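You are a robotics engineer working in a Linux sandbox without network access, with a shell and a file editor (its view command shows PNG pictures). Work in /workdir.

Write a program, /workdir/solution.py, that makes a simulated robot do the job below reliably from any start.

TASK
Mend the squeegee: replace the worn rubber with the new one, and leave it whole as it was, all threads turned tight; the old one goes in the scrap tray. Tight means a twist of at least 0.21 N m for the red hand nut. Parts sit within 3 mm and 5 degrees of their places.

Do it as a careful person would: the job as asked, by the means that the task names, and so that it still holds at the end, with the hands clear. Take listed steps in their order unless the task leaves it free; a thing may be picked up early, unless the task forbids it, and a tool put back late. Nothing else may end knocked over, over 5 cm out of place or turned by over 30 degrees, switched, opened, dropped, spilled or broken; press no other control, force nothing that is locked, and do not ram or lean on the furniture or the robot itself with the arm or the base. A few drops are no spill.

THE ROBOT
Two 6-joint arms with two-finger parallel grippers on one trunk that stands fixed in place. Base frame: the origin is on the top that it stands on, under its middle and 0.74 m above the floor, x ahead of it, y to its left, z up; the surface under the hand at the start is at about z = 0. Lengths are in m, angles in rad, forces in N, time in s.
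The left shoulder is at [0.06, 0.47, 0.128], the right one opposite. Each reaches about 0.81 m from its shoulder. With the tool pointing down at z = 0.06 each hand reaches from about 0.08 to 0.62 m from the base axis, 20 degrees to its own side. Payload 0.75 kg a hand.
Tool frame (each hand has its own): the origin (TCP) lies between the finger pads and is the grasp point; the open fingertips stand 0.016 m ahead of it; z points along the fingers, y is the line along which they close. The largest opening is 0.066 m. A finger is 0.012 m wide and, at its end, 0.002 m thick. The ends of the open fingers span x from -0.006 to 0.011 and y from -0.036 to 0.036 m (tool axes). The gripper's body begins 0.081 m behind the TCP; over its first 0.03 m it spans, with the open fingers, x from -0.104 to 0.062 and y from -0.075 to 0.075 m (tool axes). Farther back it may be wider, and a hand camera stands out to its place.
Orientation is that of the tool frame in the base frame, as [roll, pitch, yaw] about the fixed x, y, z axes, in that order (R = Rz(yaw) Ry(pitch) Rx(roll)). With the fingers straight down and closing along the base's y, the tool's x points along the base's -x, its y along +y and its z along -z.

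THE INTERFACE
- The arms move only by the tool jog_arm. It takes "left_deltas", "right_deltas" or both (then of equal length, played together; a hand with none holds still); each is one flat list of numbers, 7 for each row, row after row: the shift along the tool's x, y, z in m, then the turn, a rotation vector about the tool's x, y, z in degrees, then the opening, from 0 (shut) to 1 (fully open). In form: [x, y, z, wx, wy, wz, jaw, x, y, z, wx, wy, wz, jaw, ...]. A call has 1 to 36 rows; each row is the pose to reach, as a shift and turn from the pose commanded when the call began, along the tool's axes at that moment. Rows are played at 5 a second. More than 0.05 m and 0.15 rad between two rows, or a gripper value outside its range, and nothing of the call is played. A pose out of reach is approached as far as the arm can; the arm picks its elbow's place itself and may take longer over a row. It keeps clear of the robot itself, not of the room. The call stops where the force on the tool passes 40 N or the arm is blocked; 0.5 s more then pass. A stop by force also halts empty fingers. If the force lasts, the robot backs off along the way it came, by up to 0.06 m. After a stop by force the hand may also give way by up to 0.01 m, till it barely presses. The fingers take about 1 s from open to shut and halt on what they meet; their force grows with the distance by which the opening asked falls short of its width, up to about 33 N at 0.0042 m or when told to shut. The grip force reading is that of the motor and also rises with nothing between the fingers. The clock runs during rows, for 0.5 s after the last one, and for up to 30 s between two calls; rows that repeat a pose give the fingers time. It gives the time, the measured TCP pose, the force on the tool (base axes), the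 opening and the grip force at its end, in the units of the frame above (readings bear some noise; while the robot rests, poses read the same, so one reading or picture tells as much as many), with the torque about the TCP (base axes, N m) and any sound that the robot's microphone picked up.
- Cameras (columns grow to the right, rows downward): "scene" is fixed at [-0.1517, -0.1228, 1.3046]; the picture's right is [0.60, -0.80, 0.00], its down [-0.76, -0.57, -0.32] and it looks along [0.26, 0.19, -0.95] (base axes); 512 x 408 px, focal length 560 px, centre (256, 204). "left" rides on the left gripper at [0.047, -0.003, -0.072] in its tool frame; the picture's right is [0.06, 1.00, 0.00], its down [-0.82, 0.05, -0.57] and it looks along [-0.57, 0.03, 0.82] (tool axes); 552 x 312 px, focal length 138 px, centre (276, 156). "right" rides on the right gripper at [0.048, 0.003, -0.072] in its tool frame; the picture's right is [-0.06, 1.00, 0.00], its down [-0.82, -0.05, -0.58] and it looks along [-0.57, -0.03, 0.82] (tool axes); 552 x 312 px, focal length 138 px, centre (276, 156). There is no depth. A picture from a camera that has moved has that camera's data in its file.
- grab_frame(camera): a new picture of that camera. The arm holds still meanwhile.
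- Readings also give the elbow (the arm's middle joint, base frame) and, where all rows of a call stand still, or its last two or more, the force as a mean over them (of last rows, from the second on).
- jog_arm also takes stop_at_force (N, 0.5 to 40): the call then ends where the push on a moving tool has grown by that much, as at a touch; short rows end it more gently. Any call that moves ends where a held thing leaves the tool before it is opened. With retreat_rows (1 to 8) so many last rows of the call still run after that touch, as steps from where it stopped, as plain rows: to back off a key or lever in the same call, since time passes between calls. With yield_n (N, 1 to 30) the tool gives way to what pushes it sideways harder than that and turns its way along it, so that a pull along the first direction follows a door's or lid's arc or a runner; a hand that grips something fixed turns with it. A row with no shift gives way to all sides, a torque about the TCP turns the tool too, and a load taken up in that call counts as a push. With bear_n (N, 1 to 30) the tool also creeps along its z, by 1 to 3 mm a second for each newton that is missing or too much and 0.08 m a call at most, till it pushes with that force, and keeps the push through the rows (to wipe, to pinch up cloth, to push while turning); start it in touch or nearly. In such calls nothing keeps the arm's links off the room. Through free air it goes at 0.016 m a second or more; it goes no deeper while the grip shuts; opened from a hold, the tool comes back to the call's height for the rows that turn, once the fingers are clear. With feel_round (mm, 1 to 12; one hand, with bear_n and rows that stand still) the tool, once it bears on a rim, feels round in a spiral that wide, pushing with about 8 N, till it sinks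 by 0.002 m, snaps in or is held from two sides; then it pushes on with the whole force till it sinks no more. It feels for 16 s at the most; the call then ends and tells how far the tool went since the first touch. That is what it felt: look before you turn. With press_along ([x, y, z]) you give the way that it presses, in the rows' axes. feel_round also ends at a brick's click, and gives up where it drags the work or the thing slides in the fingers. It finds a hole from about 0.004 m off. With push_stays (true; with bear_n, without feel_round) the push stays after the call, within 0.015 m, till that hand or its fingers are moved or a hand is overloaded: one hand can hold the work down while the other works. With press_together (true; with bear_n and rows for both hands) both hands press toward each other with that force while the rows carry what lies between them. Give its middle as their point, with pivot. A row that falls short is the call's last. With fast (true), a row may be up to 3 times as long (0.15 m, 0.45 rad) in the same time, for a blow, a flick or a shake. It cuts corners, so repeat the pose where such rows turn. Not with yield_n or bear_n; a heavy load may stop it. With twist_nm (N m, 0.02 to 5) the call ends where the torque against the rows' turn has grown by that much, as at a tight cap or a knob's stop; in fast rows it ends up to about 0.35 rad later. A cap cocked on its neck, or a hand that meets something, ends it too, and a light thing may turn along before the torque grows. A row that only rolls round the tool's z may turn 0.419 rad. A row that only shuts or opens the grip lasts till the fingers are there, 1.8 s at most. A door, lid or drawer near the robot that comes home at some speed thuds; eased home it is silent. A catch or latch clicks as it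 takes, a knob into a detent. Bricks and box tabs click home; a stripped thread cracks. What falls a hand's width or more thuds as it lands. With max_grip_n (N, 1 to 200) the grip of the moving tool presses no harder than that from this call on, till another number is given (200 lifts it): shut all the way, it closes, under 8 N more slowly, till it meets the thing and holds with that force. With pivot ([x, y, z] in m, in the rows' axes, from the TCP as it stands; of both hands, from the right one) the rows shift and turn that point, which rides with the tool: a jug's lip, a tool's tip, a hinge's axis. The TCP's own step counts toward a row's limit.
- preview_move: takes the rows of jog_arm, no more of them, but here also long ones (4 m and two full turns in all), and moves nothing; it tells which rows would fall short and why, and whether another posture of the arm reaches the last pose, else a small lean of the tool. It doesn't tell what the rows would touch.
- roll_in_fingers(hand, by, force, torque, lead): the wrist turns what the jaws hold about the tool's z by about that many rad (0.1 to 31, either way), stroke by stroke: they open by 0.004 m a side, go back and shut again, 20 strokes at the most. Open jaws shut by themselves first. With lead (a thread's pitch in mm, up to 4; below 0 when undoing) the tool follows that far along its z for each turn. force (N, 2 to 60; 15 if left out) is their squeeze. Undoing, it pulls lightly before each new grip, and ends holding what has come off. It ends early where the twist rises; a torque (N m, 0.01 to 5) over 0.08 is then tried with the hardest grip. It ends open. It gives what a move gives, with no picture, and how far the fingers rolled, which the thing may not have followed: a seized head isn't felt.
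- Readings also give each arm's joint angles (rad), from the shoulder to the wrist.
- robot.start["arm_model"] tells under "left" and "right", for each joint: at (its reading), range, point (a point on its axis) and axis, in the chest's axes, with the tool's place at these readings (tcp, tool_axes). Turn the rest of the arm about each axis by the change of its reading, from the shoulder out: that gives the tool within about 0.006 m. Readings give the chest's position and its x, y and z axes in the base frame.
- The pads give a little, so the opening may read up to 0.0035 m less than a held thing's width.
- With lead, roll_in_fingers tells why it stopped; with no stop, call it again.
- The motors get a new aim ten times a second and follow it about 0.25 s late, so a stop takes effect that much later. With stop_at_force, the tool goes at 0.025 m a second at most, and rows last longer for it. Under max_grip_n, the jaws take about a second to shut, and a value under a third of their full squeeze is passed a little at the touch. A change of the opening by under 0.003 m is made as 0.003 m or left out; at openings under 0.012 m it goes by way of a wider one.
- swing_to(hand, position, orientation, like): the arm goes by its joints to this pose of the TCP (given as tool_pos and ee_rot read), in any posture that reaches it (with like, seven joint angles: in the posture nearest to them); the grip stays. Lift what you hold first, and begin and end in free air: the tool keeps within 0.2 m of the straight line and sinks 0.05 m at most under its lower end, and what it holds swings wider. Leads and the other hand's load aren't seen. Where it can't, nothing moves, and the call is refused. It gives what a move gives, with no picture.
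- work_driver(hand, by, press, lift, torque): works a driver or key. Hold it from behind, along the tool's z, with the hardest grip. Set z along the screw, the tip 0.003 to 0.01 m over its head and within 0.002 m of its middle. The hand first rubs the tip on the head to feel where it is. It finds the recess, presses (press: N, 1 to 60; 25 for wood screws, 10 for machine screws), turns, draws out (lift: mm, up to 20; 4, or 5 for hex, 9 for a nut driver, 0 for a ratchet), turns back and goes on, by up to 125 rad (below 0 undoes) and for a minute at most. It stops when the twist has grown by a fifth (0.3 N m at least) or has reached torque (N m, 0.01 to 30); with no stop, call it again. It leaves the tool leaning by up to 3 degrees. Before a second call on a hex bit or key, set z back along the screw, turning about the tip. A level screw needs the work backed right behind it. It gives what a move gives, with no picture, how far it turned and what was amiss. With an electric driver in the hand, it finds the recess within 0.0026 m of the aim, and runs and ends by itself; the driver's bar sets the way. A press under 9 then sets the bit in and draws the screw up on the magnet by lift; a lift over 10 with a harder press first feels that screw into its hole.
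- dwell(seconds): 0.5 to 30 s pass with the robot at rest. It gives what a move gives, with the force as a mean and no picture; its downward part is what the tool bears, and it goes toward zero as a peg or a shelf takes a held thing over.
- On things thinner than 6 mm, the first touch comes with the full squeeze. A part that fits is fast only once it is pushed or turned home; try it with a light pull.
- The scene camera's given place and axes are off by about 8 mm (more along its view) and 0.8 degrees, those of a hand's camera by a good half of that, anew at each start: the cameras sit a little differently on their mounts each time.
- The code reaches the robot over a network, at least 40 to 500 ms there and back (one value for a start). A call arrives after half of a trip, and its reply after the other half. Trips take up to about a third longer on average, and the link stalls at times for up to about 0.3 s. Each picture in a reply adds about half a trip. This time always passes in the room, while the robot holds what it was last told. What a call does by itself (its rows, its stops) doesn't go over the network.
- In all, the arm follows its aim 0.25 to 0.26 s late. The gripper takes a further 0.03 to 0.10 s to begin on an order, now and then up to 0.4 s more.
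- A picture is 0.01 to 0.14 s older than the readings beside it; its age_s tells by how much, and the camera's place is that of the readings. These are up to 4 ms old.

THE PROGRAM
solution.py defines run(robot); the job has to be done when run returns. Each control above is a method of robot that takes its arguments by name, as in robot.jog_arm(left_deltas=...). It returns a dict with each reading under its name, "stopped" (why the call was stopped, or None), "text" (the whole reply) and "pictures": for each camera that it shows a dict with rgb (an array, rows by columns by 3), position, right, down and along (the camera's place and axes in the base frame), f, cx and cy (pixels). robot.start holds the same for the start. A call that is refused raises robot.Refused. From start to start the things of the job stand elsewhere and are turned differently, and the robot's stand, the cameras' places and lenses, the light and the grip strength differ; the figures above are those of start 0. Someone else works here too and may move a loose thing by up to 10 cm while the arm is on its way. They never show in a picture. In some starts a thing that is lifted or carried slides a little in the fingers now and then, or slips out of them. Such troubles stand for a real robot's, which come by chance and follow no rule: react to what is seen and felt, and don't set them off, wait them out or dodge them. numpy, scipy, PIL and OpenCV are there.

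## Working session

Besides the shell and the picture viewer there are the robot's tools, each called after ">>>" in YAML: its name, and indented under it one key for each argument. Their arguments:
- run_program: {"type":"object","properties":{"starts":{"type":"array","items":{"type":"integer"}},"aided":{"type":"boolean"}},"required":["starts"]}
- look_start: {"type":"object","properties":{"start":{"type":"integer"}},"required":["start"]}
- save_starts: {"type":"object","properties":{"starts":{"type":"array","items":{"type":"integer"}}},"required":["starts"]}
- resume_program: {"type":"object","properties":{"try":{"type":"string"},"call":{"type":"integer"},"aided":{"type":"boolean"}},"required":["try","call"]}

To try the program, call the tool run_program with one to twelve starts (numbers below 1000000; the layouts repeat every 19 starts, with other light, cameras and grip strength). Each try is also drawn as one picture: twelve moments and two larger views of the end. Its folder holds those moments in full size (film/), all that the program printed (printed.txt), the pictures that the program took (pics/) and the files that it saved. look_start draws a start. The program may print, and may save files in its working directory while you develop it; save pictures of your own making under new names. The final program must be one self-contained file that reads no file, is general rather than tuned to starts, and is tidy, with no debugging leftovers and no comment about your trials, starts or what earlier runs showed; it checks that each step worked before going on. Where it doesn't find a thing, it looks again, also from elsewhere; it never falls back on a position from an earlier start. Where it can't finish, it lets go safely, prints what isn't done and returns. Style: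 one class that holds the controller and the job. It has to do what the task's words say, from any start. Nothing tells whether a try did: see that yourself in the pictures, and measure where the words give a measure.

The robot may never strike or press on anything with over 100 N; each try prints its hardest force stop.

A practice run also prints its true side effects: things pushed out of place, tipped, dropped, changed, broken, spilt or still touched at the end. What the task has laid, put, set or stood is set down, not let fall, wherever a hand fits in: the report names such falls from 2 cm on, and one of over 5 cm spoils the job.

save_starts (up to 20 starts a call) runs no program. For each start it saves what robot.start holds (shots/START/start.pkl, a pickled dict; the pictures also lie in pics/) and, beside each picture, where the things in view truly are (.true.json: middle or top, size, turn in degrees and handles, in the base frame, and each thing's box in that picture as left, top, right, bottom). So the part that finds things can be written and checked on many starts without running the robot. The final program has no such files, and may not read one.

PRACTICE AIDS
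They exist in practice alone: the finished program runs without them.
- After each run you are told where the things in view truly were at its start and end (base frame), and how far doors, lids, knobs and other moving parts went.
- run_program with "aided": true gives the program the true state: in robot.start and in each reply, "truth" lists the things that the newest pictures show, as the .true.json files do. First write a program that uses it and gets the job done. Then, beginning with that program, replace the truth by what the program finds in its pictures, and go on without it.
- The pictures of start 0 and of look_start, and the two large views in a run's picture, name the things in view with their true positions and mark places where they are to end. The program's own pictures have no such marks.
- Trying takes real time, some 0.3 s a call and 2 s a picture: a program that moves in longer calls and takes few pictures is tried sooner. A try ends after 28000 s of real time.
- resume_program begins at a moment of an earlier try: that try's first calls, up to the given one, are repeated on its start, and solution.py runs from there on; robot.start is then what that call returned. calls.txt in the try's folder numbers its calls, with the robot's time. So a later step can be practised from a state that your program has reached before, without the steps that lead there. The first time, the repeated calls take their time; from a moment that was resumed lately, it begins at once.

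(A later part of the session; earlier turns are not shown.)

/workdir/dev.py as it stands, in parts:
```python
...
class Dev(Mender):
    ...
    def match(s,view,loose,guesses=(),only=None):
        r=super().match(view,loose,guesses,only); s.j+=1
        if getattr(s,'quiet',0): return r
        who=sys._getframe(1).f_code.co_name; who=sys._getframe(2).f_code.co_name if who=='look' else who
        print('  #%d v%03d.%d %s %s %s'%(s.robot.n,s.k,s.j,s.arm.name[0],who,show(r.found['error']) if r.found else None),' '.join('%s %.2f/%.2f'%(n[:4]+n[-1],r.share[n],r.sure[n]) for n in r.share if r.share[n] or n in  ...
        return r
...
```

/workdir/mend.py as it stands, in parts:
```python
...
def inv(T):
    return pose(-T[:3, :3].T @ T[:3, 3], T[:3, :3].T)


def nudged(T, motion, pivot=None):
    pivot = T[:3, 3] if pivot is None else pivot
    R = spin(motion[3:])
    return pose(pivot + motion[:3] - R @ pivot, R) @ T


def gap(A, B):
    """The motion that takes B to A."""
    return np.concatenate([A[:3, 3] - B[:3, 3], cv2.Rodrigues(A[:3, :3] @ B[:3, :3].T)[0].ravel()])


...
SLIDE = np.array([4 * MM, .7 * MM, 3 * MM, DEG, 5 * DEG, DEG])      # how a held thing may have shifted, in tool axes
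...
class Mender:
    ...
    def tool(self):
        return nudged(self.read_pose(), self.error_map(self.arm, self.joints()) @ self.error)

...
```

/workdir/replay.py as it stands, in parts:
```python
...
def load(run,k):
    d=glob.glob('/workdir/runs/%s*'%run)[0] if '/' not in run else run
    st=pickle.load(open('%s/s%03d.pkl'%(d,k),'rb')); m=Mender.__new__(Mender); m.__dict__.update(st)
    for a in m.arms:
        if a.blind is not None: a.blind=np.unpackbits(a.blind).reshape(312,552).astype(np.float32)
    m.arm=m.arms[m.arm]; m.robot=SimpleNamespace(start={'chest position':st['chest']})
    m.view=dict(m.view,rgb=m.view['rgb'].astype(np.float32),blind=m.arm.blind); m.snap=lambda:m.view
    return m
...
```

```bash
cd /workdir && sed -n '/put_on clamp bar/,/FAIL/p' runs/050_start526/dev.txt | cut -c1-190 | head -48; grep -n "sink left\|FAIL" runs/050_start521/dev.txt | sed -n '/#6[0-9][0-9]/,/#86/p' | cut -c1-140 | head -40
```

```text
#466 t=776 STEP put_on clamp bar
  #471 v105 r identify clamp bar merit 0.78 (0.86/0.71) fits 2 2s [159.   -0.3   6. ] yaw 0 tilt 0
  AT clamp bar [159.   -0.3   6. ] yaw 0 tilt 0
  plan clamp bar to [285.   -0.7  29. ] tilt 0 right tip [ 0. -0.  2.] yaw 90 lean 0 0.1s
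  #474 v106.1 r still_there [-1.3  0.2 -0.1] [0.2 0.1 0.1] hande 0.91/0.67 leftt 0.85/0.84 trayy 0.65/0.55 wornr 0.79/0.67 new r 0.92/0.60 clamr 0.97/0.92
  #478 v107.1 r still_there [-0.   0.1 -0.1] [-0.   0.3  0.1] crade 0.91/0.00 hande 0.82/0.00 leftt 0.60/0.60 trayy 0.25/0.00 new r 0.93/0.00 clamr 0.94/0.94
  #482 sink left -1.1 [ 1.3  0.1 -1.1] [-0.1 -0.2  0.3] [-1.0, -0.6, 5.5]
  #483 v108.1 r pick [-0.3  0.   0.3] [0.  0.1 0. ] crade 0.89/0.00 hande 0.50/0.00 leftt 0.20/0.00 trayy 0.54/0.44 new r 0.74/0.00 clamr 0.97/0.93
  #487 v109.1 r still_there [ 0.   0.  -0.1] [-0.1  0.1 -0. ] crade 0.93/0.00 hande 0.60/0.00 new r 0.71/0.00 clamr 0.96/0.93
  #490 v110.1 r check_grasp [-0.1  0.  -0.6] [0.3 0.1 0.2] crade 0.92/0.60 hande 0.94/0.33 leftt 0.47/0.33 trayy 0.71/0.68 wornr 0.86/0.67 new r 0.88/0.60 clamr 0.91/0.72
  #490 v110.2 r check_grasp [-0.1 -0.  -0.6] [0.3 0.1 0.2] crade 0.92/0.60 hande 0.94/0.33 leftt 0.47/0.33 trayy 0.72/0.71 wornr 0.86/0.67 new r 0.88/0.60 clamr 0.92/0.76
  #498 v111.1 r check_grasp [ 0.2 -0.1  0.5] [ 0.1 -0.   0. ] crade 0.90/0.57 hande 0.95/0.50 leftt 0.55/0.50 trayy 0.70/0.63 wornr 0.87/0.67 new r 0.89/0.60 clamr 0.78/0.58
  #498 v111.2 r check_grasp [ 0.2 -0.   0.5] [ 0.1 -0.   0. ] crade 0.90/0.57 hande 0.95/0.50 leftt 0.55/0.50 trayy 0.70/0.63 wornr 0.87/0.67 new r 0.89/0.60 clamr 0.78/0.58
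  #498 v111.3 r check_grasp [ 0.2 -0.   0.5] [ 0.1 -0.   0. ] crade 0.90/0.57 hande 0.95/0.50 leftt 0.55/0.50 trayy 0.73/0.68 wornr 0.87/0.67 new r 0.89/0.60 clamr 0.77/0.58
  #498 v111.4 r check_grasp [ 0.2 -0.1  0.5] [ 0.1 -0.   0. ] crade 0.90/0.57 hande 0.95/0.50 leftt 0.55/0.50 trayy 0.73/0.68 wornr 0.87/0.67 new r 0.89/0.60 clamr 0.77/0.58
  #498 SLID clamp bar [ 2.8  0.1 -0.2] [ 0.  -0.6 -0. ]
  #506 sink left 5.8 [0.6 0.6 5.8] [ 0.  -0.1 -0.4] [-7.5, -14.3, -0.3]
  #508 v112.1 r check_grasp [-0.2 -0.1 -0.2] [0.  0.  0.1] crade 0.92/0.60 hande 0.95/0.50 leftt 0.56/0.54 trayy 0.76/0.72 wornr 0.87/0.67 new r 0.90/0.60 clamr 0.94/0.81
  #508 SLID clamp bar [-2.8  0.   0.4] [ 0.   0.4 -0. ]
  #514 v113.1 r check_grasp [-0.1 -0.  -0.1] [0.1 0.  0. ] crade 0.92/0.67 hande 0.95/0.60 leftt 0.56/0.54 trayy 0.72/0.69 wornr 0.87/0.67 new r 0.89/0.60 clamr 0.81/0.61
  #514 v113.2 r check_grasp [-0.1 -0.  -0.1] [0.1 0.  0. ] crade 0.92/0.67 hande 0.95/0.60 leftt 0.56/0.54 trayy 0.72/0.69 wornr 0.87/0.67 new r 0.89/0.60 clamr 0.81/0.61
  #514 v113.3 r check_grasp [-0.1 -0.  -0.1] [0.1 0.  0. ] crade 0.92/0.67 hande 0.95/0.50 leftt 0.53/0.50 trayy 0.72/0.69 wornr 0.87/0.67 new r 0.89/0.60 clamr 0.82/0.75
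  #514 SLID clamp bar [ 2.6  0.  -0.2] [-0.2 -0.5  0. ]
  #521 sink left 4.6 [0.6 0.1 4.6] [ 0.3 -0.1 -0. ] [-1.8, -2.2, 4.1]
  #523 v114.1 r check_grasp [0.  0.1 0.1] [ 0.  0. -0.] crade 0.92/0.60 hande 0.95/0.60 leftt 0.53/0.50 trayy 0.75/0.73 wornr 0.87/0.67 new r 0.90/0.60 clamr 0.95/0.86
  #523 SLID clamp bar [-2.6 -0.   0. ] [ 0.1 -0.3 -0. ]
  #527 v115.1 r check_grasp [-0.  -0.2 -0.4] [ 0.  0. -0.] crade 0.92/0.67 hande 0.95/0.60 leftt 0.53/0.50 trayy 0.77/0.75 wornr 0.87/0.67 new r 0.89/0.60 clamr 0.82/0.68
  #527 v115.2 r check_grasp [-0.  -0.2 -0.4] [ 0.  0. -0.] crade 0.92/0.67 hande 0.95/0.60 leftt 0.53/0.50 trayy 0.76/0.75 wornr 0.87/0.67 new r 0.89/0.60 clamr 0.82/0.64
  #527 v115.3 r check_grasp [-0.  -0.2 -0.4] [ 0.  0. -0.] crade 0.92/0.67 hande 0.95/0.60 leftt 0.53/0.50 trayy 0.77/0.75 wornr 0.87/0.67 new r 0.89/0.60 clamr 0.82/0.68
  #527 SLID clamp bar [ 2.2 -0.  -0. ] [ 0.1 -0.5  0. ]
  #532 sink left 4.3 [0.7 1.3 4.3] [ 0.4 -0.2 -0.1] [2.6, 6.3, 9.4]
  #534 v116.1 r check_grasp [0.  0.1 0.3] [ 0. -0.  0.] crade 0.92/0.67 hande 0.95/0.60 leftt 0.50/0.40 trayy 0.75/0.74 wornr 0.87/0.67 new r 0.89/0.50 clamr 0.96/0.89
  #534 SLID clamp bar [-2.2 -0.   0. ] [ 0.2 -0.  -0. ]
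  #536 v117.1 r check_grasp [ 0. -0. -0.] [0. 0. 0.] crade 0.92/0.60 hande 0.95/0.50 leftt 0.53/0.50 trayy 0.77/0.77 wornr 0.87/0.67 new r 0.89/0.60 clamr 0.84/0.74
  #536 v117.2 r check_grasp [ 0. -0.  0.] [0. 0. 0.] crade 0.92/0.60 hande 0.95/0.50 leftt 0.53/0.50 trayy 0.75/0.74 wornr 0.87/0.67 new r 0.89/0.60 clamr 0.83/0.74
  #536 SLID clamp bar [ 2.  -0.  -0.2] [ 0.  -0.4 -0. ]
  #547 sink left 4.6 [1.3 0.4 4.6] [ 0.1 -0.3  0.1] [6.7, 9.2, 8.2]
  #549 v118.1 r check_grasp [-0.1  0.1  0.3] [ 0.1  0.  -0. ] crade 0.92/0.67 hande 0.95/0.60 leftt 0.53/0.50 trayy 0.77/0.77 wornr 0.87/0.67 new r 0.90/0.60 clamr 0.94/0.82
  #549 SLID clamp bar [-2.2 -0.   0.1] [ 0.1 -0.3  0. ]
  #552 v119.1 r check_grasp [-0.1 -0.1 -0.3] [-0.  0. -0.] crade 0.92/0.67 hande 0.95/0.60 leftt 0.56/0.54 trayy 0.79/0.71 wornr 0.87/0.67 new r 0.89/0.60 clamr 0.84/0.65
  #552 v119.2 r check_grasp [-0.1 -0.1 -0.3] [-0.  0. -0.] crade 0.92/0.67 hande 0.95/0.60 leftt 0.56/0.54 trayy 0.79/0.71 wornr 0.87/0.67 new r 0.89/0.60 clamr 0.84/0.65
  #552 v119.3 r check_grasp [-0.1 -0.1 -0.3] [-0.  0. -0.] crade 0.92/0.67 hande 0.95/0.60 leftt 0.56/0.54 trayy 0.79/0.71 wornr 0.87/0.67 new r 0.89/0.60 clamr 0.80/0.62
  #562 sink left 4.2 [-0.9  1.2  4.2] [ 0.4  0.1 -0.1] [2.0, 10.4, 9.8]
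  #564 v120.1 r check_grasp [ 0.  -0.1 -0. ] [ 0.  0. -0.] crade 0.93/0.71 hande 0.95/0.60 leftt 0.59/0.55 trayy 0.72/0.67 wornr 0.88/0.67 new r 0.90/0.60 clamr 0.97/0.93
  #567 v121.1 r check_grasp [ 0.  -0.  -0.4] [ 0.  0. -0.] crade 0.92/0.71 hande 0.95/0.60 leftt 0.56/0.50 trayy 0.79/0.75 wornr 0.88/0.67 new r 0.89/0.60 clamr 0.82/0.58
  #567 v121.2 r check_grasp [ 0.  -0.  -0.4] [ 0.  0. -0.] crade 0.92/0.71 hande 0.95/0.60 leftt 0.56/0.50 trayy 0.79/0.75 wornr 0.88/0.67 new r 0.89/0.60 clamr 0.82/0.62
  #567 v121.3 r check_grasp [ 0.  -0.  -0.4] [ 0.  0. -0.] crade 0.92/0.71 hande 0.95/0.60 leftt 0.56/0.50 trayy 0.79/0.75 wornr 0.88/0.67 new r 0.89/0.60 clamr 0.81/0.62
  #567 SLID clamp bar [ 2.1 -0.   0. ] [ 0.1 -0.5  0. ]
283:  #624 sink left 0.7 [ 0.  -1.   0.7] [-0.2  0.5  0.3] [4.7, -4.0, 9.8]
293:  #639 sink left 0.2 [-0.2  0.2  0.2] [0.  0.2 0.1] [1.2, -0.4, 4.2]
300:  #664 sink left 32.7 [ 0.6  0.4 32.7] [ 0.  -0.1  0.3] [0.5, 0.0, 3.4]
301:  #664 t=1103 FAIL ['put_on', 'put_on', 'fetch', 'pick'] 
310:  #688 sink left 29.6 [ 0.5  0.7 29.6] [0.1 0.1 0.1] [-0.2, 1.0, 2.5]
311:  #688 t=1145 FAIL ['put_on', 'put_on', 'fetch', 'pick'] 
320:  #702 sink left -4.0 [-0.8  1.3 -4. ] [0.7 0.3 0.1] [-1.4, 3.2, 2.7]
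328:  #736 sink left 67.2 [ 7.7 -0.8 67.2] [  6.6  13.4 -13. ] [1.5, 5.5, 0.0]
329:  #736 t=1230 FAIL ['put_on', 'put_on', 'fetch', 'pick'] 
338:  #757 sink left 65.8 [ 6.7  0.3 65.8] [  7.3  14.5 -13.4] [1.4, 6.1, 0.5]
339:  #757 t=1268 FAIL ['put_on', 'put_on', 'fetch', 'pick'] 
348:  #771 sink left 0.3 [ 0.3 -0.1  0.3] [-0.2 -0.  -0.1] [1.5, -1.2, 3.6]
356:  #808 sink left 35.5 [ 4.5 -4.9 35.5] [ 0.1  2.2 -1.1] [1.7, -6.9, 3.2]
357:  #808 t=1363 FAIL ['put_on', 'put_on', 'fetch', 'pick'] 
366:  #830 sink left 40.0 [ 5.1 -1.2 40. ] [ 0.6  0.9 -0.7] [0.9, -5.4, 2.3]
367:  #830 t=1408 FAIL ['put_on', 'put_on', 'fetch', 'pick'] 
376:  #847 sink left -0.5 [-0.7  0.7 -0.5] [-0.2  0.   0.2] [-0.2, -1.4, 3.9]
383:  #879 sink left 0.6 [1.4 0.6 0.6] [ 0.3  0.2 -0.1] [-1.7, -0.1, 4.5]
388:  #905 sink left 4.4 [ 0.  -1.8  4.4] [-0.6 -0.1  0.1] [6.7, -16.9, 3.1]
391:  #919 sink left 4.0 [-0.3 -0.9  4. ] [-0.3 -0.  -0.3] [-8.6, 16.0, -0.5]
394:  #936 sink left 1.7 [-1.6 -0.2  1.7] [-0.   0.  -0.3] [-3.0, 4.8, 7.4]
397:  #948 sink left -0.1 [ 0.2 -0.2 -0.1] [-0.2 -0.   0. ] [0.5, -3.3, 7.8]
400:  #958 sink left 0.0 [-0.1 -0.   0. ] [-0.1  0.1  0.1] [3.9, -8.5, 13.7]
403:  #968 sink left 0.0 [ 0. -0.  0.] [-0.1 -0.   0.1] [5.6, -9.8, 11.2]
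424:  #1033 sink left 0.3 [-2.4 -1.9  0.3] [-0.1  0.3  0.6] [1.6, 1.1, 3.5]
429:  #1043 t=1758 FAIL ['put_on', 'put_on', 'put', 'travel', 'step', 'play', 'send'] 
440:  #1064 sink left -0.3 [ 1.   1.4 -0.3] [ 0.5 -0.2  0.1] [1.1, 1.9, 3.1]
447:  #1090 sink left -0.6 [-0.  -0.1 -0.6] [ 0.  -0.1  0.2] [-3.1, -2.6, 15.4]
450:  #1101 sink left -0.1 [ 0.2  0.3 -0.1] [ 0.1 -0.  -0.1] [0.7, 2.5, 12.9]
453:  #1112 sink left -0.1 [-0.   0.  -0.1] [0. 0. 0.] [0.9, 2.3, 11.2]
456:  #1123 sink left -0.2 [-0.   0.1 -0.2] [ 0.2 -0.   0. ] [1.6, 3.9, 10.2]
```

```bash
cd /workdir && cat replay.py; python3 replay.py 2 2 050_start526:111 050_start526:112 050_start526:111:raw 050_start526:112:raw; grep "^#\(6[45][0-9]\|66[0-4]\) " runs/050_start521/trace.txt | cut -c1-260
```

```text
import sys,glob; sys.path.insert(0,'/workdir')
from dev import *
def load(run,k):
    d=glob.glob('/workdir/runs/%s*'%run)[0] if '/' not in run else run
    st=pickle.load(open('%s/s%03d.pkl'%(d,k),'rb')); m=Mender.__new__(Mender); m.__dict__.update(st)
    for a in m.arms:
        if a.blind is not None: a.blind=np.unpackbits(a.blind).reshape(312,552).astype(np.float32)
    m.arm=m.arms[m.arm]; m.robot=SimpleNamespace(start={'chest position':st['chest']})
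    m.view=dict(m.view,rgb=m.view['rgb'].astype(np.float32),blind=m.arm.blind); m.snap=lambda:m.view
    return m
def sheet(ims,out,cols=2,labels=None):
    ims=list(ims)
    for i,l in zip(ims,labels or []): cv2.putText(i,l,(4,i.shape[0]-6),0,.55,(255,0,255),1,cv2.LINE_AA)
    while len(ims)%cols: ims.append(ims[0]*0)
    cv2.imwrite(out,np.vstack([np.hstack(ims[i:i+cols]) for i in range(0,len(ims),cols)]))
if __name__=='__main__':
    ims=[];labels=[]; sc=float(sys.argv[1]); cols=int(sys.argv[2])
    for a in sys.argv[3:]:
        run,k,*name=a.split(':'); m=load(run,int(k)); g={}
        if name and name[0]=='raw': ims.append(draw(m.view,None,sc)); labels.append(a); continue
        if name:
            n=[x for x in SHAPES if x.startswith(name[0])][0]; c=search(m.view,n,0); print(n,[(T[:2,3]*1000,np.degrees(heading(T)).round()) for T in c]); g={n:c[0]} if c else {}
        r=m.match(m.view,({m.held:SLIDE} if m.held else {})|{n:leeway(4,3) for n in g},g); print(a,m.n,{n:(round(float(r.share[n]),2),round(float(r.sure[n]),2)) for n in r.share if r.share[n]})
        ims.append(draw(m.view,r.found,sc)); labels.append(a)
    sheet(ims,'/workdir/tmp/v.png',cols,labels)
050_start526:111 498 {'cradle': (0.9, 0.57), 'handle': (0.95, 0.5), 'left nut': (0.55, 0.5), 'tray': (0.7, 0.63), 'worn rubber': (0.87, 0.67), 'new rubber': (0.89, 0.6), 'clamp bar': (0.78, 0.58)}
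050_start526:112 508 {'cradle': (0.92, 0.6), 'handle': (0.95, 0.5), 'left nut': (0.56, 0.54), 'tray': (0.76, 0.72), 'worn rubber': (0.87, 0.67), 'new rubber': (0.9, 0.6), 'clamp bar': (0.85, 0.74)}
#640 t=1057.5 l jaws<release<put rows 2 [-3.   4.5 -5. ] [-0.8  0.   0.2] jaw 0.00 -> [144.3  71.6  26. ] [-176.4   46.3   47.2] F[-1.7, 1.9, -1.8] M[-0.14, -0.14, 0.1] w28.1 q[1.005, 0.351, 0.0, 2.072, 1.101, 0.929, -2.135] lead[  5.4  10.3   9.2   7.1  -0.4 
#641 t=1059.0 l jaws<release<put rows 3 [0. 0. 0.] [0. 0. 0.] jaw 0.57 -> [144.8  71.5  26. ] [-176.5   46.3   47.2] F[0.4, -2.0, -0.8] M[0.1, 0.09, -0.1] w38.1 q[1.005, 0.351, 0.0, 2.07, 1.1, 0.927, -2.135] lead[0. 0. 0. 0. 0. 0.] 
#642 t=1060.7 l step<rise<lay rows 5 [-48.4  -0.2 -46.3] [-0.8  0.   0.5] jaw 0.57 -> [145.4  72.8  86.2] [-176.8   46.2   47.2] F[-1.1, -1.1, -6.8] M[-0.17, -0.16, 0.09] w38.1 q[1.002, 0.206, 0.0, 2.032, 0.991, 1.014, -1.943] lead[ 0.8  0.1 -0.1 -0.9  1.2  1.
#643 t=1061.8 l step<rise<regard rows 2 [-8.3 -0.3 -7.8] [-0. -0. -0.] jaw 0.57 -> [146.1  72.4  98.1] [-176.8   46.1   47.4] F[-0.8, 0.7, -6.0] M[-0.15, -0.1, 0.07] w38.1 q[1.002, 0.182, 0.0, 2.018, 0.972, 1.033, -1.902] lead[  2.8 -11.5  -6.8  -1.8   2.3   4
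#644 t=1064.3 l jaws<regard<confirm rows 3 [0. 0. 0.] [0. 0. 0.] jaw 1.00 -> [145.4  72.6  98.6] [-176.6   46.2   47.4] F[-2.8, 2.7, 0.0] M[0.0, -0.1, 0.11] w66.0 q[1.002, 0.18, 0.0, 2.018, 0.972, 1.038, -1.902] lead[  3.2 -11.5  -6.8  -1.8   2.3   4.2] 
#645 t=1069.2 l step<travel<lookout rows 20 [5.4 7.4 8.4] [ -5.   22.9 -23.8] jaw 1.00 -> [152.8  66.6  95.3] [-168.7   20.5   72. ] F[-2.2, 8.3, -1.3] M[-0.11, 0.03, -0.06] w66.0 q[1.162, 0.183, 0.0, 1.848, 0.454, 1.021, -0.983] lead[  2.7 -11.4  -5.6  -1.   
#646 t=1073.9 l step<travel<lookout rows 20 [-6.2  6.9  0.7] [-15.6  17.  -30. ] jaw 1.00 -> [157.4  58.5  96.9] [-179.5    0.   100. ] F[-1.6, 10.5, -1.0] M[-0.14, 0.04, -0.13] w66.0 q[1.335, 0.284, 0.0, 1.635, 0.009, 1.223, -0.066] lead[  2.7 -11.4  -5.6  -1
#647 t=1075.2 l step<travel<lookout rows 3 [-0.8  0.1 -0.1] [-1.9  1.2 -3.7] jaw 1.00 -> [157.8  56.9  96.7] [178.4  -1.  103.8] F[-1.7, 10.8, -1.6] M[-0.12, 0.07, -0.1] w66.0 q[1.351, 0.298, 0.0, 1.614, -0.03, 1.248, 0.03] lead[  2.7 -11.4  -5.6  -1.   -2.2  
#649 t=1084.4 l step<travel<pick rows 20 [ 1.3 -4.1  0.4] [-25.7   1.1 -53.4] jaw 1.00 -> [154.9  55.2  97.5] [155.3  10.5 155.8] F[0.8, 6.0, 0.9] M[0.13, 0.1, -0.05] w66.0 q[1.506, 0.483, 0.0, 1.391, -0.347, 1.583, 1.175] lead[ 4.5 11.5 -6.8 -1.8  2.3  4.2] 
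#650 t=1089.0 l step<travel<pick rows 20 [ 6.1 -2.1 -0.9] [-14.8 -21.3 -61.9] jaw 1.00 -> [147.6  55.3  94.7] [ 175.9   51.3 -141.1] F[1.5, 11.4, 0.4] M[-0.07, 0.21, -0.14] w66.0 q[1.616, 0.709, 0.0, 1.194, -0.602, 1.913, 2.327] lead[ 4.5 11.5 -6.8 -1.8  2.3  
#651 t=1090.3 l step<travel<pick rows 3 [ 0.7  0.5 -0.2] [ 0.  -2.5 -6.6] jaw 1.00 -> [147.9  55.5  94.9] [-175.2   53.8 -129.7] F[1.8, 13.6, 0.0] M[-0.06, 0.22, -0.14] w66.0 q[1.621, 0.733, 0.0, 1.173, -0.628, 1.948, 2.443] lead[ 4.5 11.5 -6.8 -1.8  2.3  4.2]
#652 t=1091.5 l jaws<pick<fetch rows 3 [0. 0. 0.] [0. 0. 0.] jaw 1.00 -> [147.5  55.1  94.8] [-175.2   53.8 -129.7] F[0.8, 12.2, 0.4] M[-0.08, 0.24, -0.16] w66.0 q[1.623, 0.733, 0.0, 1.171, -0.63, 1.948, 2.443] lead[ 4.5 11.5 -6.8 -1.8  2.3  4.2] 
#654 t=1094.0 l jaws<pick<fetch rows 3 [0. 0. 0.] [0. 0. 0.] jaw 0.66 -> [147.9  54.3  94.1] [-175.    53.8 -129.6] F[-0.9, -2.8, 0.0] M[0.16, 0.04, 0.09] w43.0 q[1.623, 0.737, 0.0, 1.168, -0.632, 1.948, 2.443] lead[ 3.8  9.8 -4.  -2.   1.   4.4] 
#655 t=1095.1 l step<settle<pick rows 3 [37.5  7.2 28.2] [0.6 1.5 1.8] jaw 0.66 -> [146.3  55.6  63.7] [-176.3   52.7 -131.7] F[0.0, -1.7, 3.5] M[0.24, -0.05, -0.04] w43.0 q[1.627, 0.759, 0.0, 1.223, -0.606, 1.864, 2.475] lead[ 3.7  7.5 -2.2  0.4  3.5  4.3] RE
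#656 t=1096.0 l step<settle<pick rows 2 [7.3 1.2 5.4] [0.3 0.4 0.2] jaw 0.66 -> [146.2  55.7  63.5] [-176.3   52.7 -131.8] F[-0.2, -0.2, 3.2] M[0.23, -0.09, -0.04] w43.0 q[1.627, 0.759, 0.0, 1.223, -0.606, 1.864, 2.475] lead[ 4.5 11.5  6.8  1.8 -2.3  4.2] REAC
#657 t=1096.8 l step<settle<pick rows 2 [7.1 1.1 5.3] [0.2 0.4 0.1] jaw 0.66 -> [146.1  55.7  63.3] [-176.3   52.8 -131.8] F[0.9, -0.7, 3.4] M[0.17, -0.04, -0.04] w43.0 q[1.627, 0.759, 0.0, 1.223, -0.606, 1.864, 2.475] lead[ 5.6 18.7  6.8  4.6 -2.3  4.2] REACH
#658 t=1097.7 l step<settle<pick rows 2 [7.  1.1 5.3] [0.2 0.4 0.1] jaw 0.66 -> [146.2  56.1  63.2] [-176.4   52.8 -131.8] F[-0.1, -0.3, 3.0] M[0.16, -0.05, -0.06] w43.0 q[1.627, 0.761, 0.0, 1.223, -0.606, 1.864, 2.475] lead[ 6.6 24.8  6.8  4.6 -2.3  4.2] REAC
#659 t=1098.6 l step<settle<pick rows 2 [7.1 0.9 5. ] [0.3 0.5 0.1] jaw 0.66 -> [146.1  56.   62.4] [-176.3   52.7 -131.8] F[1.0, -2.0, 3.9] M[0.17, -0.1, -0.04] w43.0 q[1.627, 0.761, 0.0, 1.225, -0.606, 1.861, 2.477] lead[ 8.3 28.8  6.8  4.6 -2.3  4.2] REACH
#660 t=1099.4 l step<settle<pick rows 2 [6.6 0.9 4.8] [0.2 0.4 0.1] jaw 0.66 -> [146.   56.   62.3] [-176.3   52.7 -131.8] F[0.4, -0.5, 3.9] M[0.2, -0.05, -0.05] w43.0 q[1.627, 0.761, 0.0, 1.227, -0.606, 1.861, 2.477] lead[ 9.3 28.8  6.8  4.6 -2.3  4.2] REACH
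#661 t=1100.3 l step<settle<pick rows 2 [6.5 0.8 4.8] [0.2 0.4 0.1] jaw 0.66 -> [146.   56.1  62.1] [-176.3   52.8 -131.9] F[0.4, -2.1, 4.4] M[0.2, -0.07, 0.02] w43.0 q[1.627, 0.761, 0.0, 1.227, -0.606, 1.861, 2.477] lead[10.3 28.8  6.8  4.6 -2.3  4.2] REACH
#663 t=1102.1 l step<sink<pick rows 2 [4.3 0.6 2.7] [ 0.1 -0.   0.3] jaw 0.66 -> [146.   56.4  61.8] [-176.4   52.8 -131.9] F[0.6, -1.1, 3.6] M[0.15, -0.06, -0.05] w43.0 q[1.627, 0.761, 0.0, 1.227, -0.606, 1.861, 2.477] lead[10.6 28.8  6.8  4.6 -2.3  4.2] REAC
#664 t=1102.9 l step<sink<pick rows 2 [4.4 0.4 2.5] [ 0.2 -0.   0.3] jaw 0.66 -> [145.9  56.4  61.7] [-176.4   52.8 -131.9] F[0.5, 0.0, 3.4] M[0.18, -0.07, -0.03] w43.0 q[1.627, 0.761, 0.0, 1.227, -0.606, 1.861, 2.477] lead[ 12.8  35.8  10.9   4.4 -12.7   6.4]
```

View /workdir/tmp/v.png

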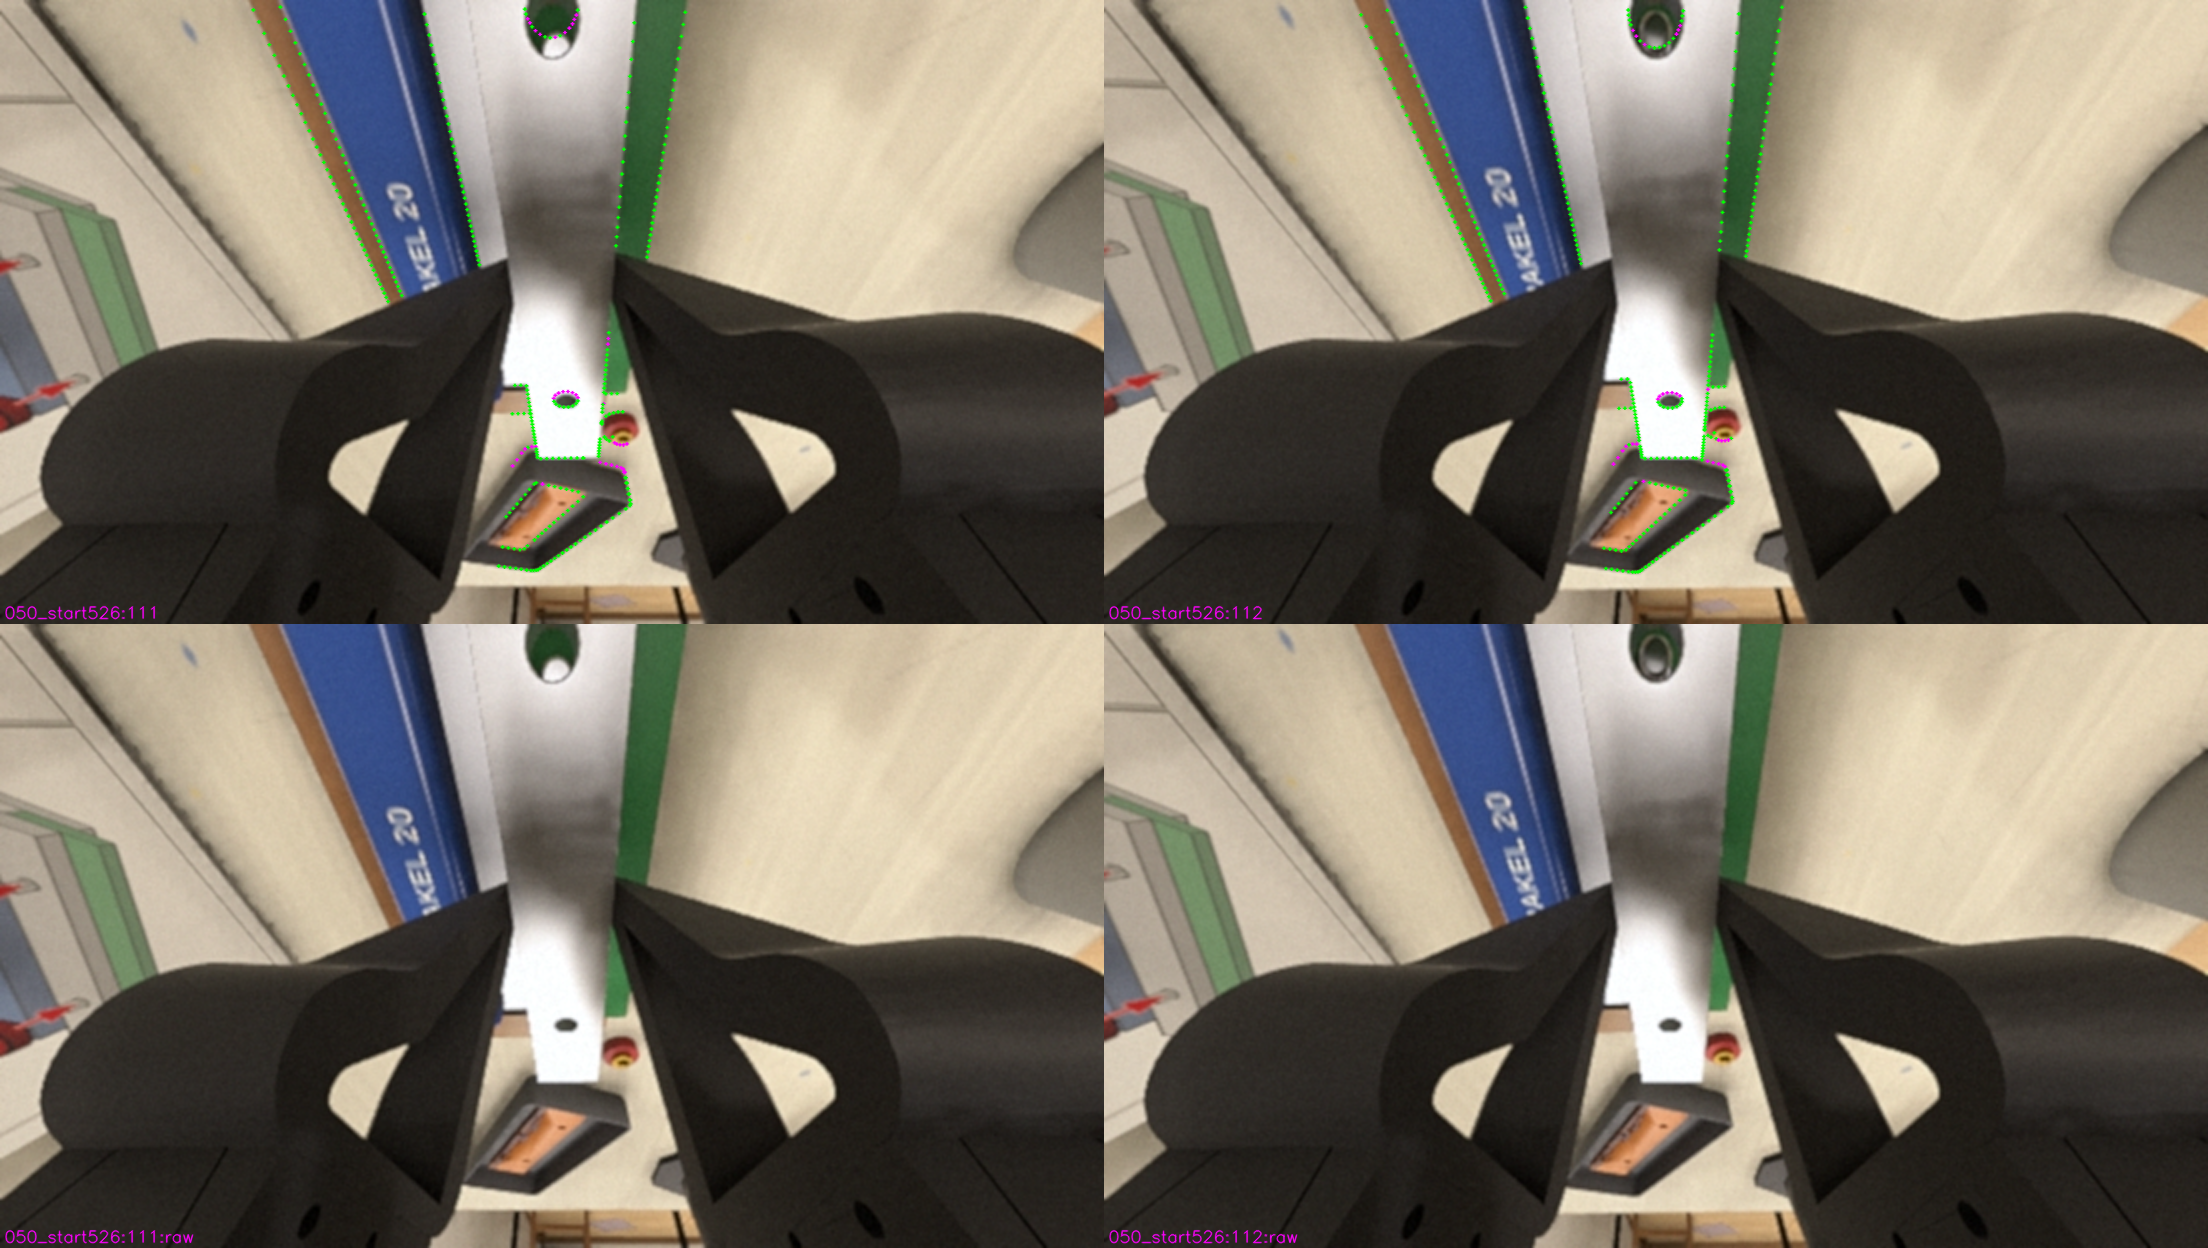

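```bash
cd /workdir && cat > tmp/t10.py <<'END'
import sys; sys.path.insert(0,'/workdir')
import replay
from dev import *
for a in sys.argv[1:]:
    run,k=a.split(':'); m=replay.load(run,int(k)); n=m.held
    out=[]
    for sc in (1/8,1/4,1,2):
        r=m.match(m.view,{n:SLIDE*sc}); d=gap(inv(m.tool())@r.places[n],m.at[n]); e=r.found['error']
        T=inv(nudged(m.tool(),e))@r.places[n]; d=gap(T,m.at[n])
        out.append('%.2f: %.2f/%.2f %s'%(sc,r.share[n],r.sure[n],(d[[0,2]]*1000).round(1)))
    print(a,n,' | '.join(out))
END
python3 tmp/t10.py 050_start526:{110,111,112,113,114,115,116,117,118,119,120,121}
echo; grep -h "SLID" runs/04[1246]_*/dev.txt runs/050_*/dev.txt runs/040_*/dev.txt | awk '{print $3,$4}' | sort | uniq -c; grep -c "SLID clamp" runs/04[0246]_*/dev.txt runs/050_*/dev.txt | grep -v ":0"
```

```text
050_start526:110 clamp bar 0.12: 0.93/0.77 [-0.1 -0.2] | 0.25: 0.92/0.76 [-0.1 -0.3] | 1.00: 0.91/0.72 [-0.1 -0.4] | 2.00: 0.91/0.72 [-0.1 -0.5]
050_start526:111 clamp bar 0.12: 0.91/0.77 [ 0.2 -0. ] | 0.25: 0.92/0.81 [ 0.3 -0. ] | 1.00: 0.77/0.58 [ 2.8 -0.3] | 2.00: 0.92/0.85 [0.3 0. ]
050_start526:112 clamp bar 0.12: 0.82/0.63 [ 0.1 -0. ] | 0.25: 0.81/0.63 [ 0.2 -0. ] | 1.00: 0.94/0.81 [-2.8  0.4] | 2.00: 0.95/0.85 [-2.8  0.4]
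050_start526:113 clamp bar 0.12: 0.92/0.79 [-0.1 -0. ] | 0.25: 0.93/0.79 [-0.1 -0. ] | 1.00: 0.93/0.79 [-0.1 -0. ] | 2.00: 0.83/0.75 [ 2.6 -0.1]
050_start526:114 clamp bar 0.12: 0.82/0.71 [-0.  -0.1] | 0.25: 0.83/0.71 [-0.  -0.2] | 1.00: 0.82/0.68 [ 0.  -0.2] | 2.00: 0.87/0.68 [-1.6  0.4]
050_start526:115 clamp bar 0.12: 0.93/0.79 [-0.1  0. ] | 0.25: 0.93/0.79 [-0.1  0. ] | 1.00: 0.82/0.68 [ 2.2 -0. ] | 2.00: 0.80/0.64 [ 2.4 -0. ]
050_start526:116 clamp bar 0.12: 0.85/0.68 [-0.5  0. ] | 0.25: 0.85/0.71 [-0.7  0.1] | 1.00: 0.96/0.89 [-2.2  0. ] | 2.00: 0.95/0.89 [-2.2 -0. ]
050_start526:117 clamp bar 0.12: 0.95/0.85 [-0.2 -0. ] | 0.25: 0.94/0.85 [-0.2 -0. ] | 1.00: 0.85/0.74 [ 2.1 -0.2] | 2.00: 0.85/0.74 [ 2.  -0.2]
050_start526:118 clamp bar 0.12: 0.83/0.62 [-0.3 -0. ] | 0.25: 0.85/0.72 [ 0.5 -0.1] | 1.00: 0.85/0.72 [ 0.7 -0. ] | 2.00: 0.94/0.82 [-2.2  0.1]
050_start526:119 clamp bar 0.12: 0.91/0.77 [-0.2 -0. ] | 0.25: 0.92/0.77 [ 0.2 -0.1] | 1.00: 0.83/0.62 [1.5 0.3] | 2.00: 0.82/0.62 [2.2 0. ]
050_start526:120 clamp bar 0.12: 0.82/0.59 [-0.3  0. ] | 0.25: 0.97/0.93 [-1.6 -0.2] | 1.00: 0.97/0.93 [-1.6 -0.4] | 2.00: 0.97/0.93 [-1.6 -0.4]
050_start526:121 clamp bar 0.12: 0.92/0.77 [-0.2  0. ] | 0.25: 0.91/0.77 [-0.2  0. ] | 1.00: 0.83/0.65 [1.5 0.4] | 2.00: 0.81/0.65 [ 2.5 -0.2]

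     24 clamp bar
      8 left nut
      8 new rubber
     10 right nut
      7 worn rubber
runs/040_start303/dev.txt:1
runs/040_start309/dev.txt:1
runs/042_start318/dev.txt:1
runs/044_start327/dev.txt:4
runs/046_start501/dev.txt:2
runs/046_start504/dev.txt:1
runs/046_start508/dev.txt:1
runs/050_start526/dev.txt:10
runs/050_start529/dev.txt:1
runs/050_start531/dev.txt:2
```

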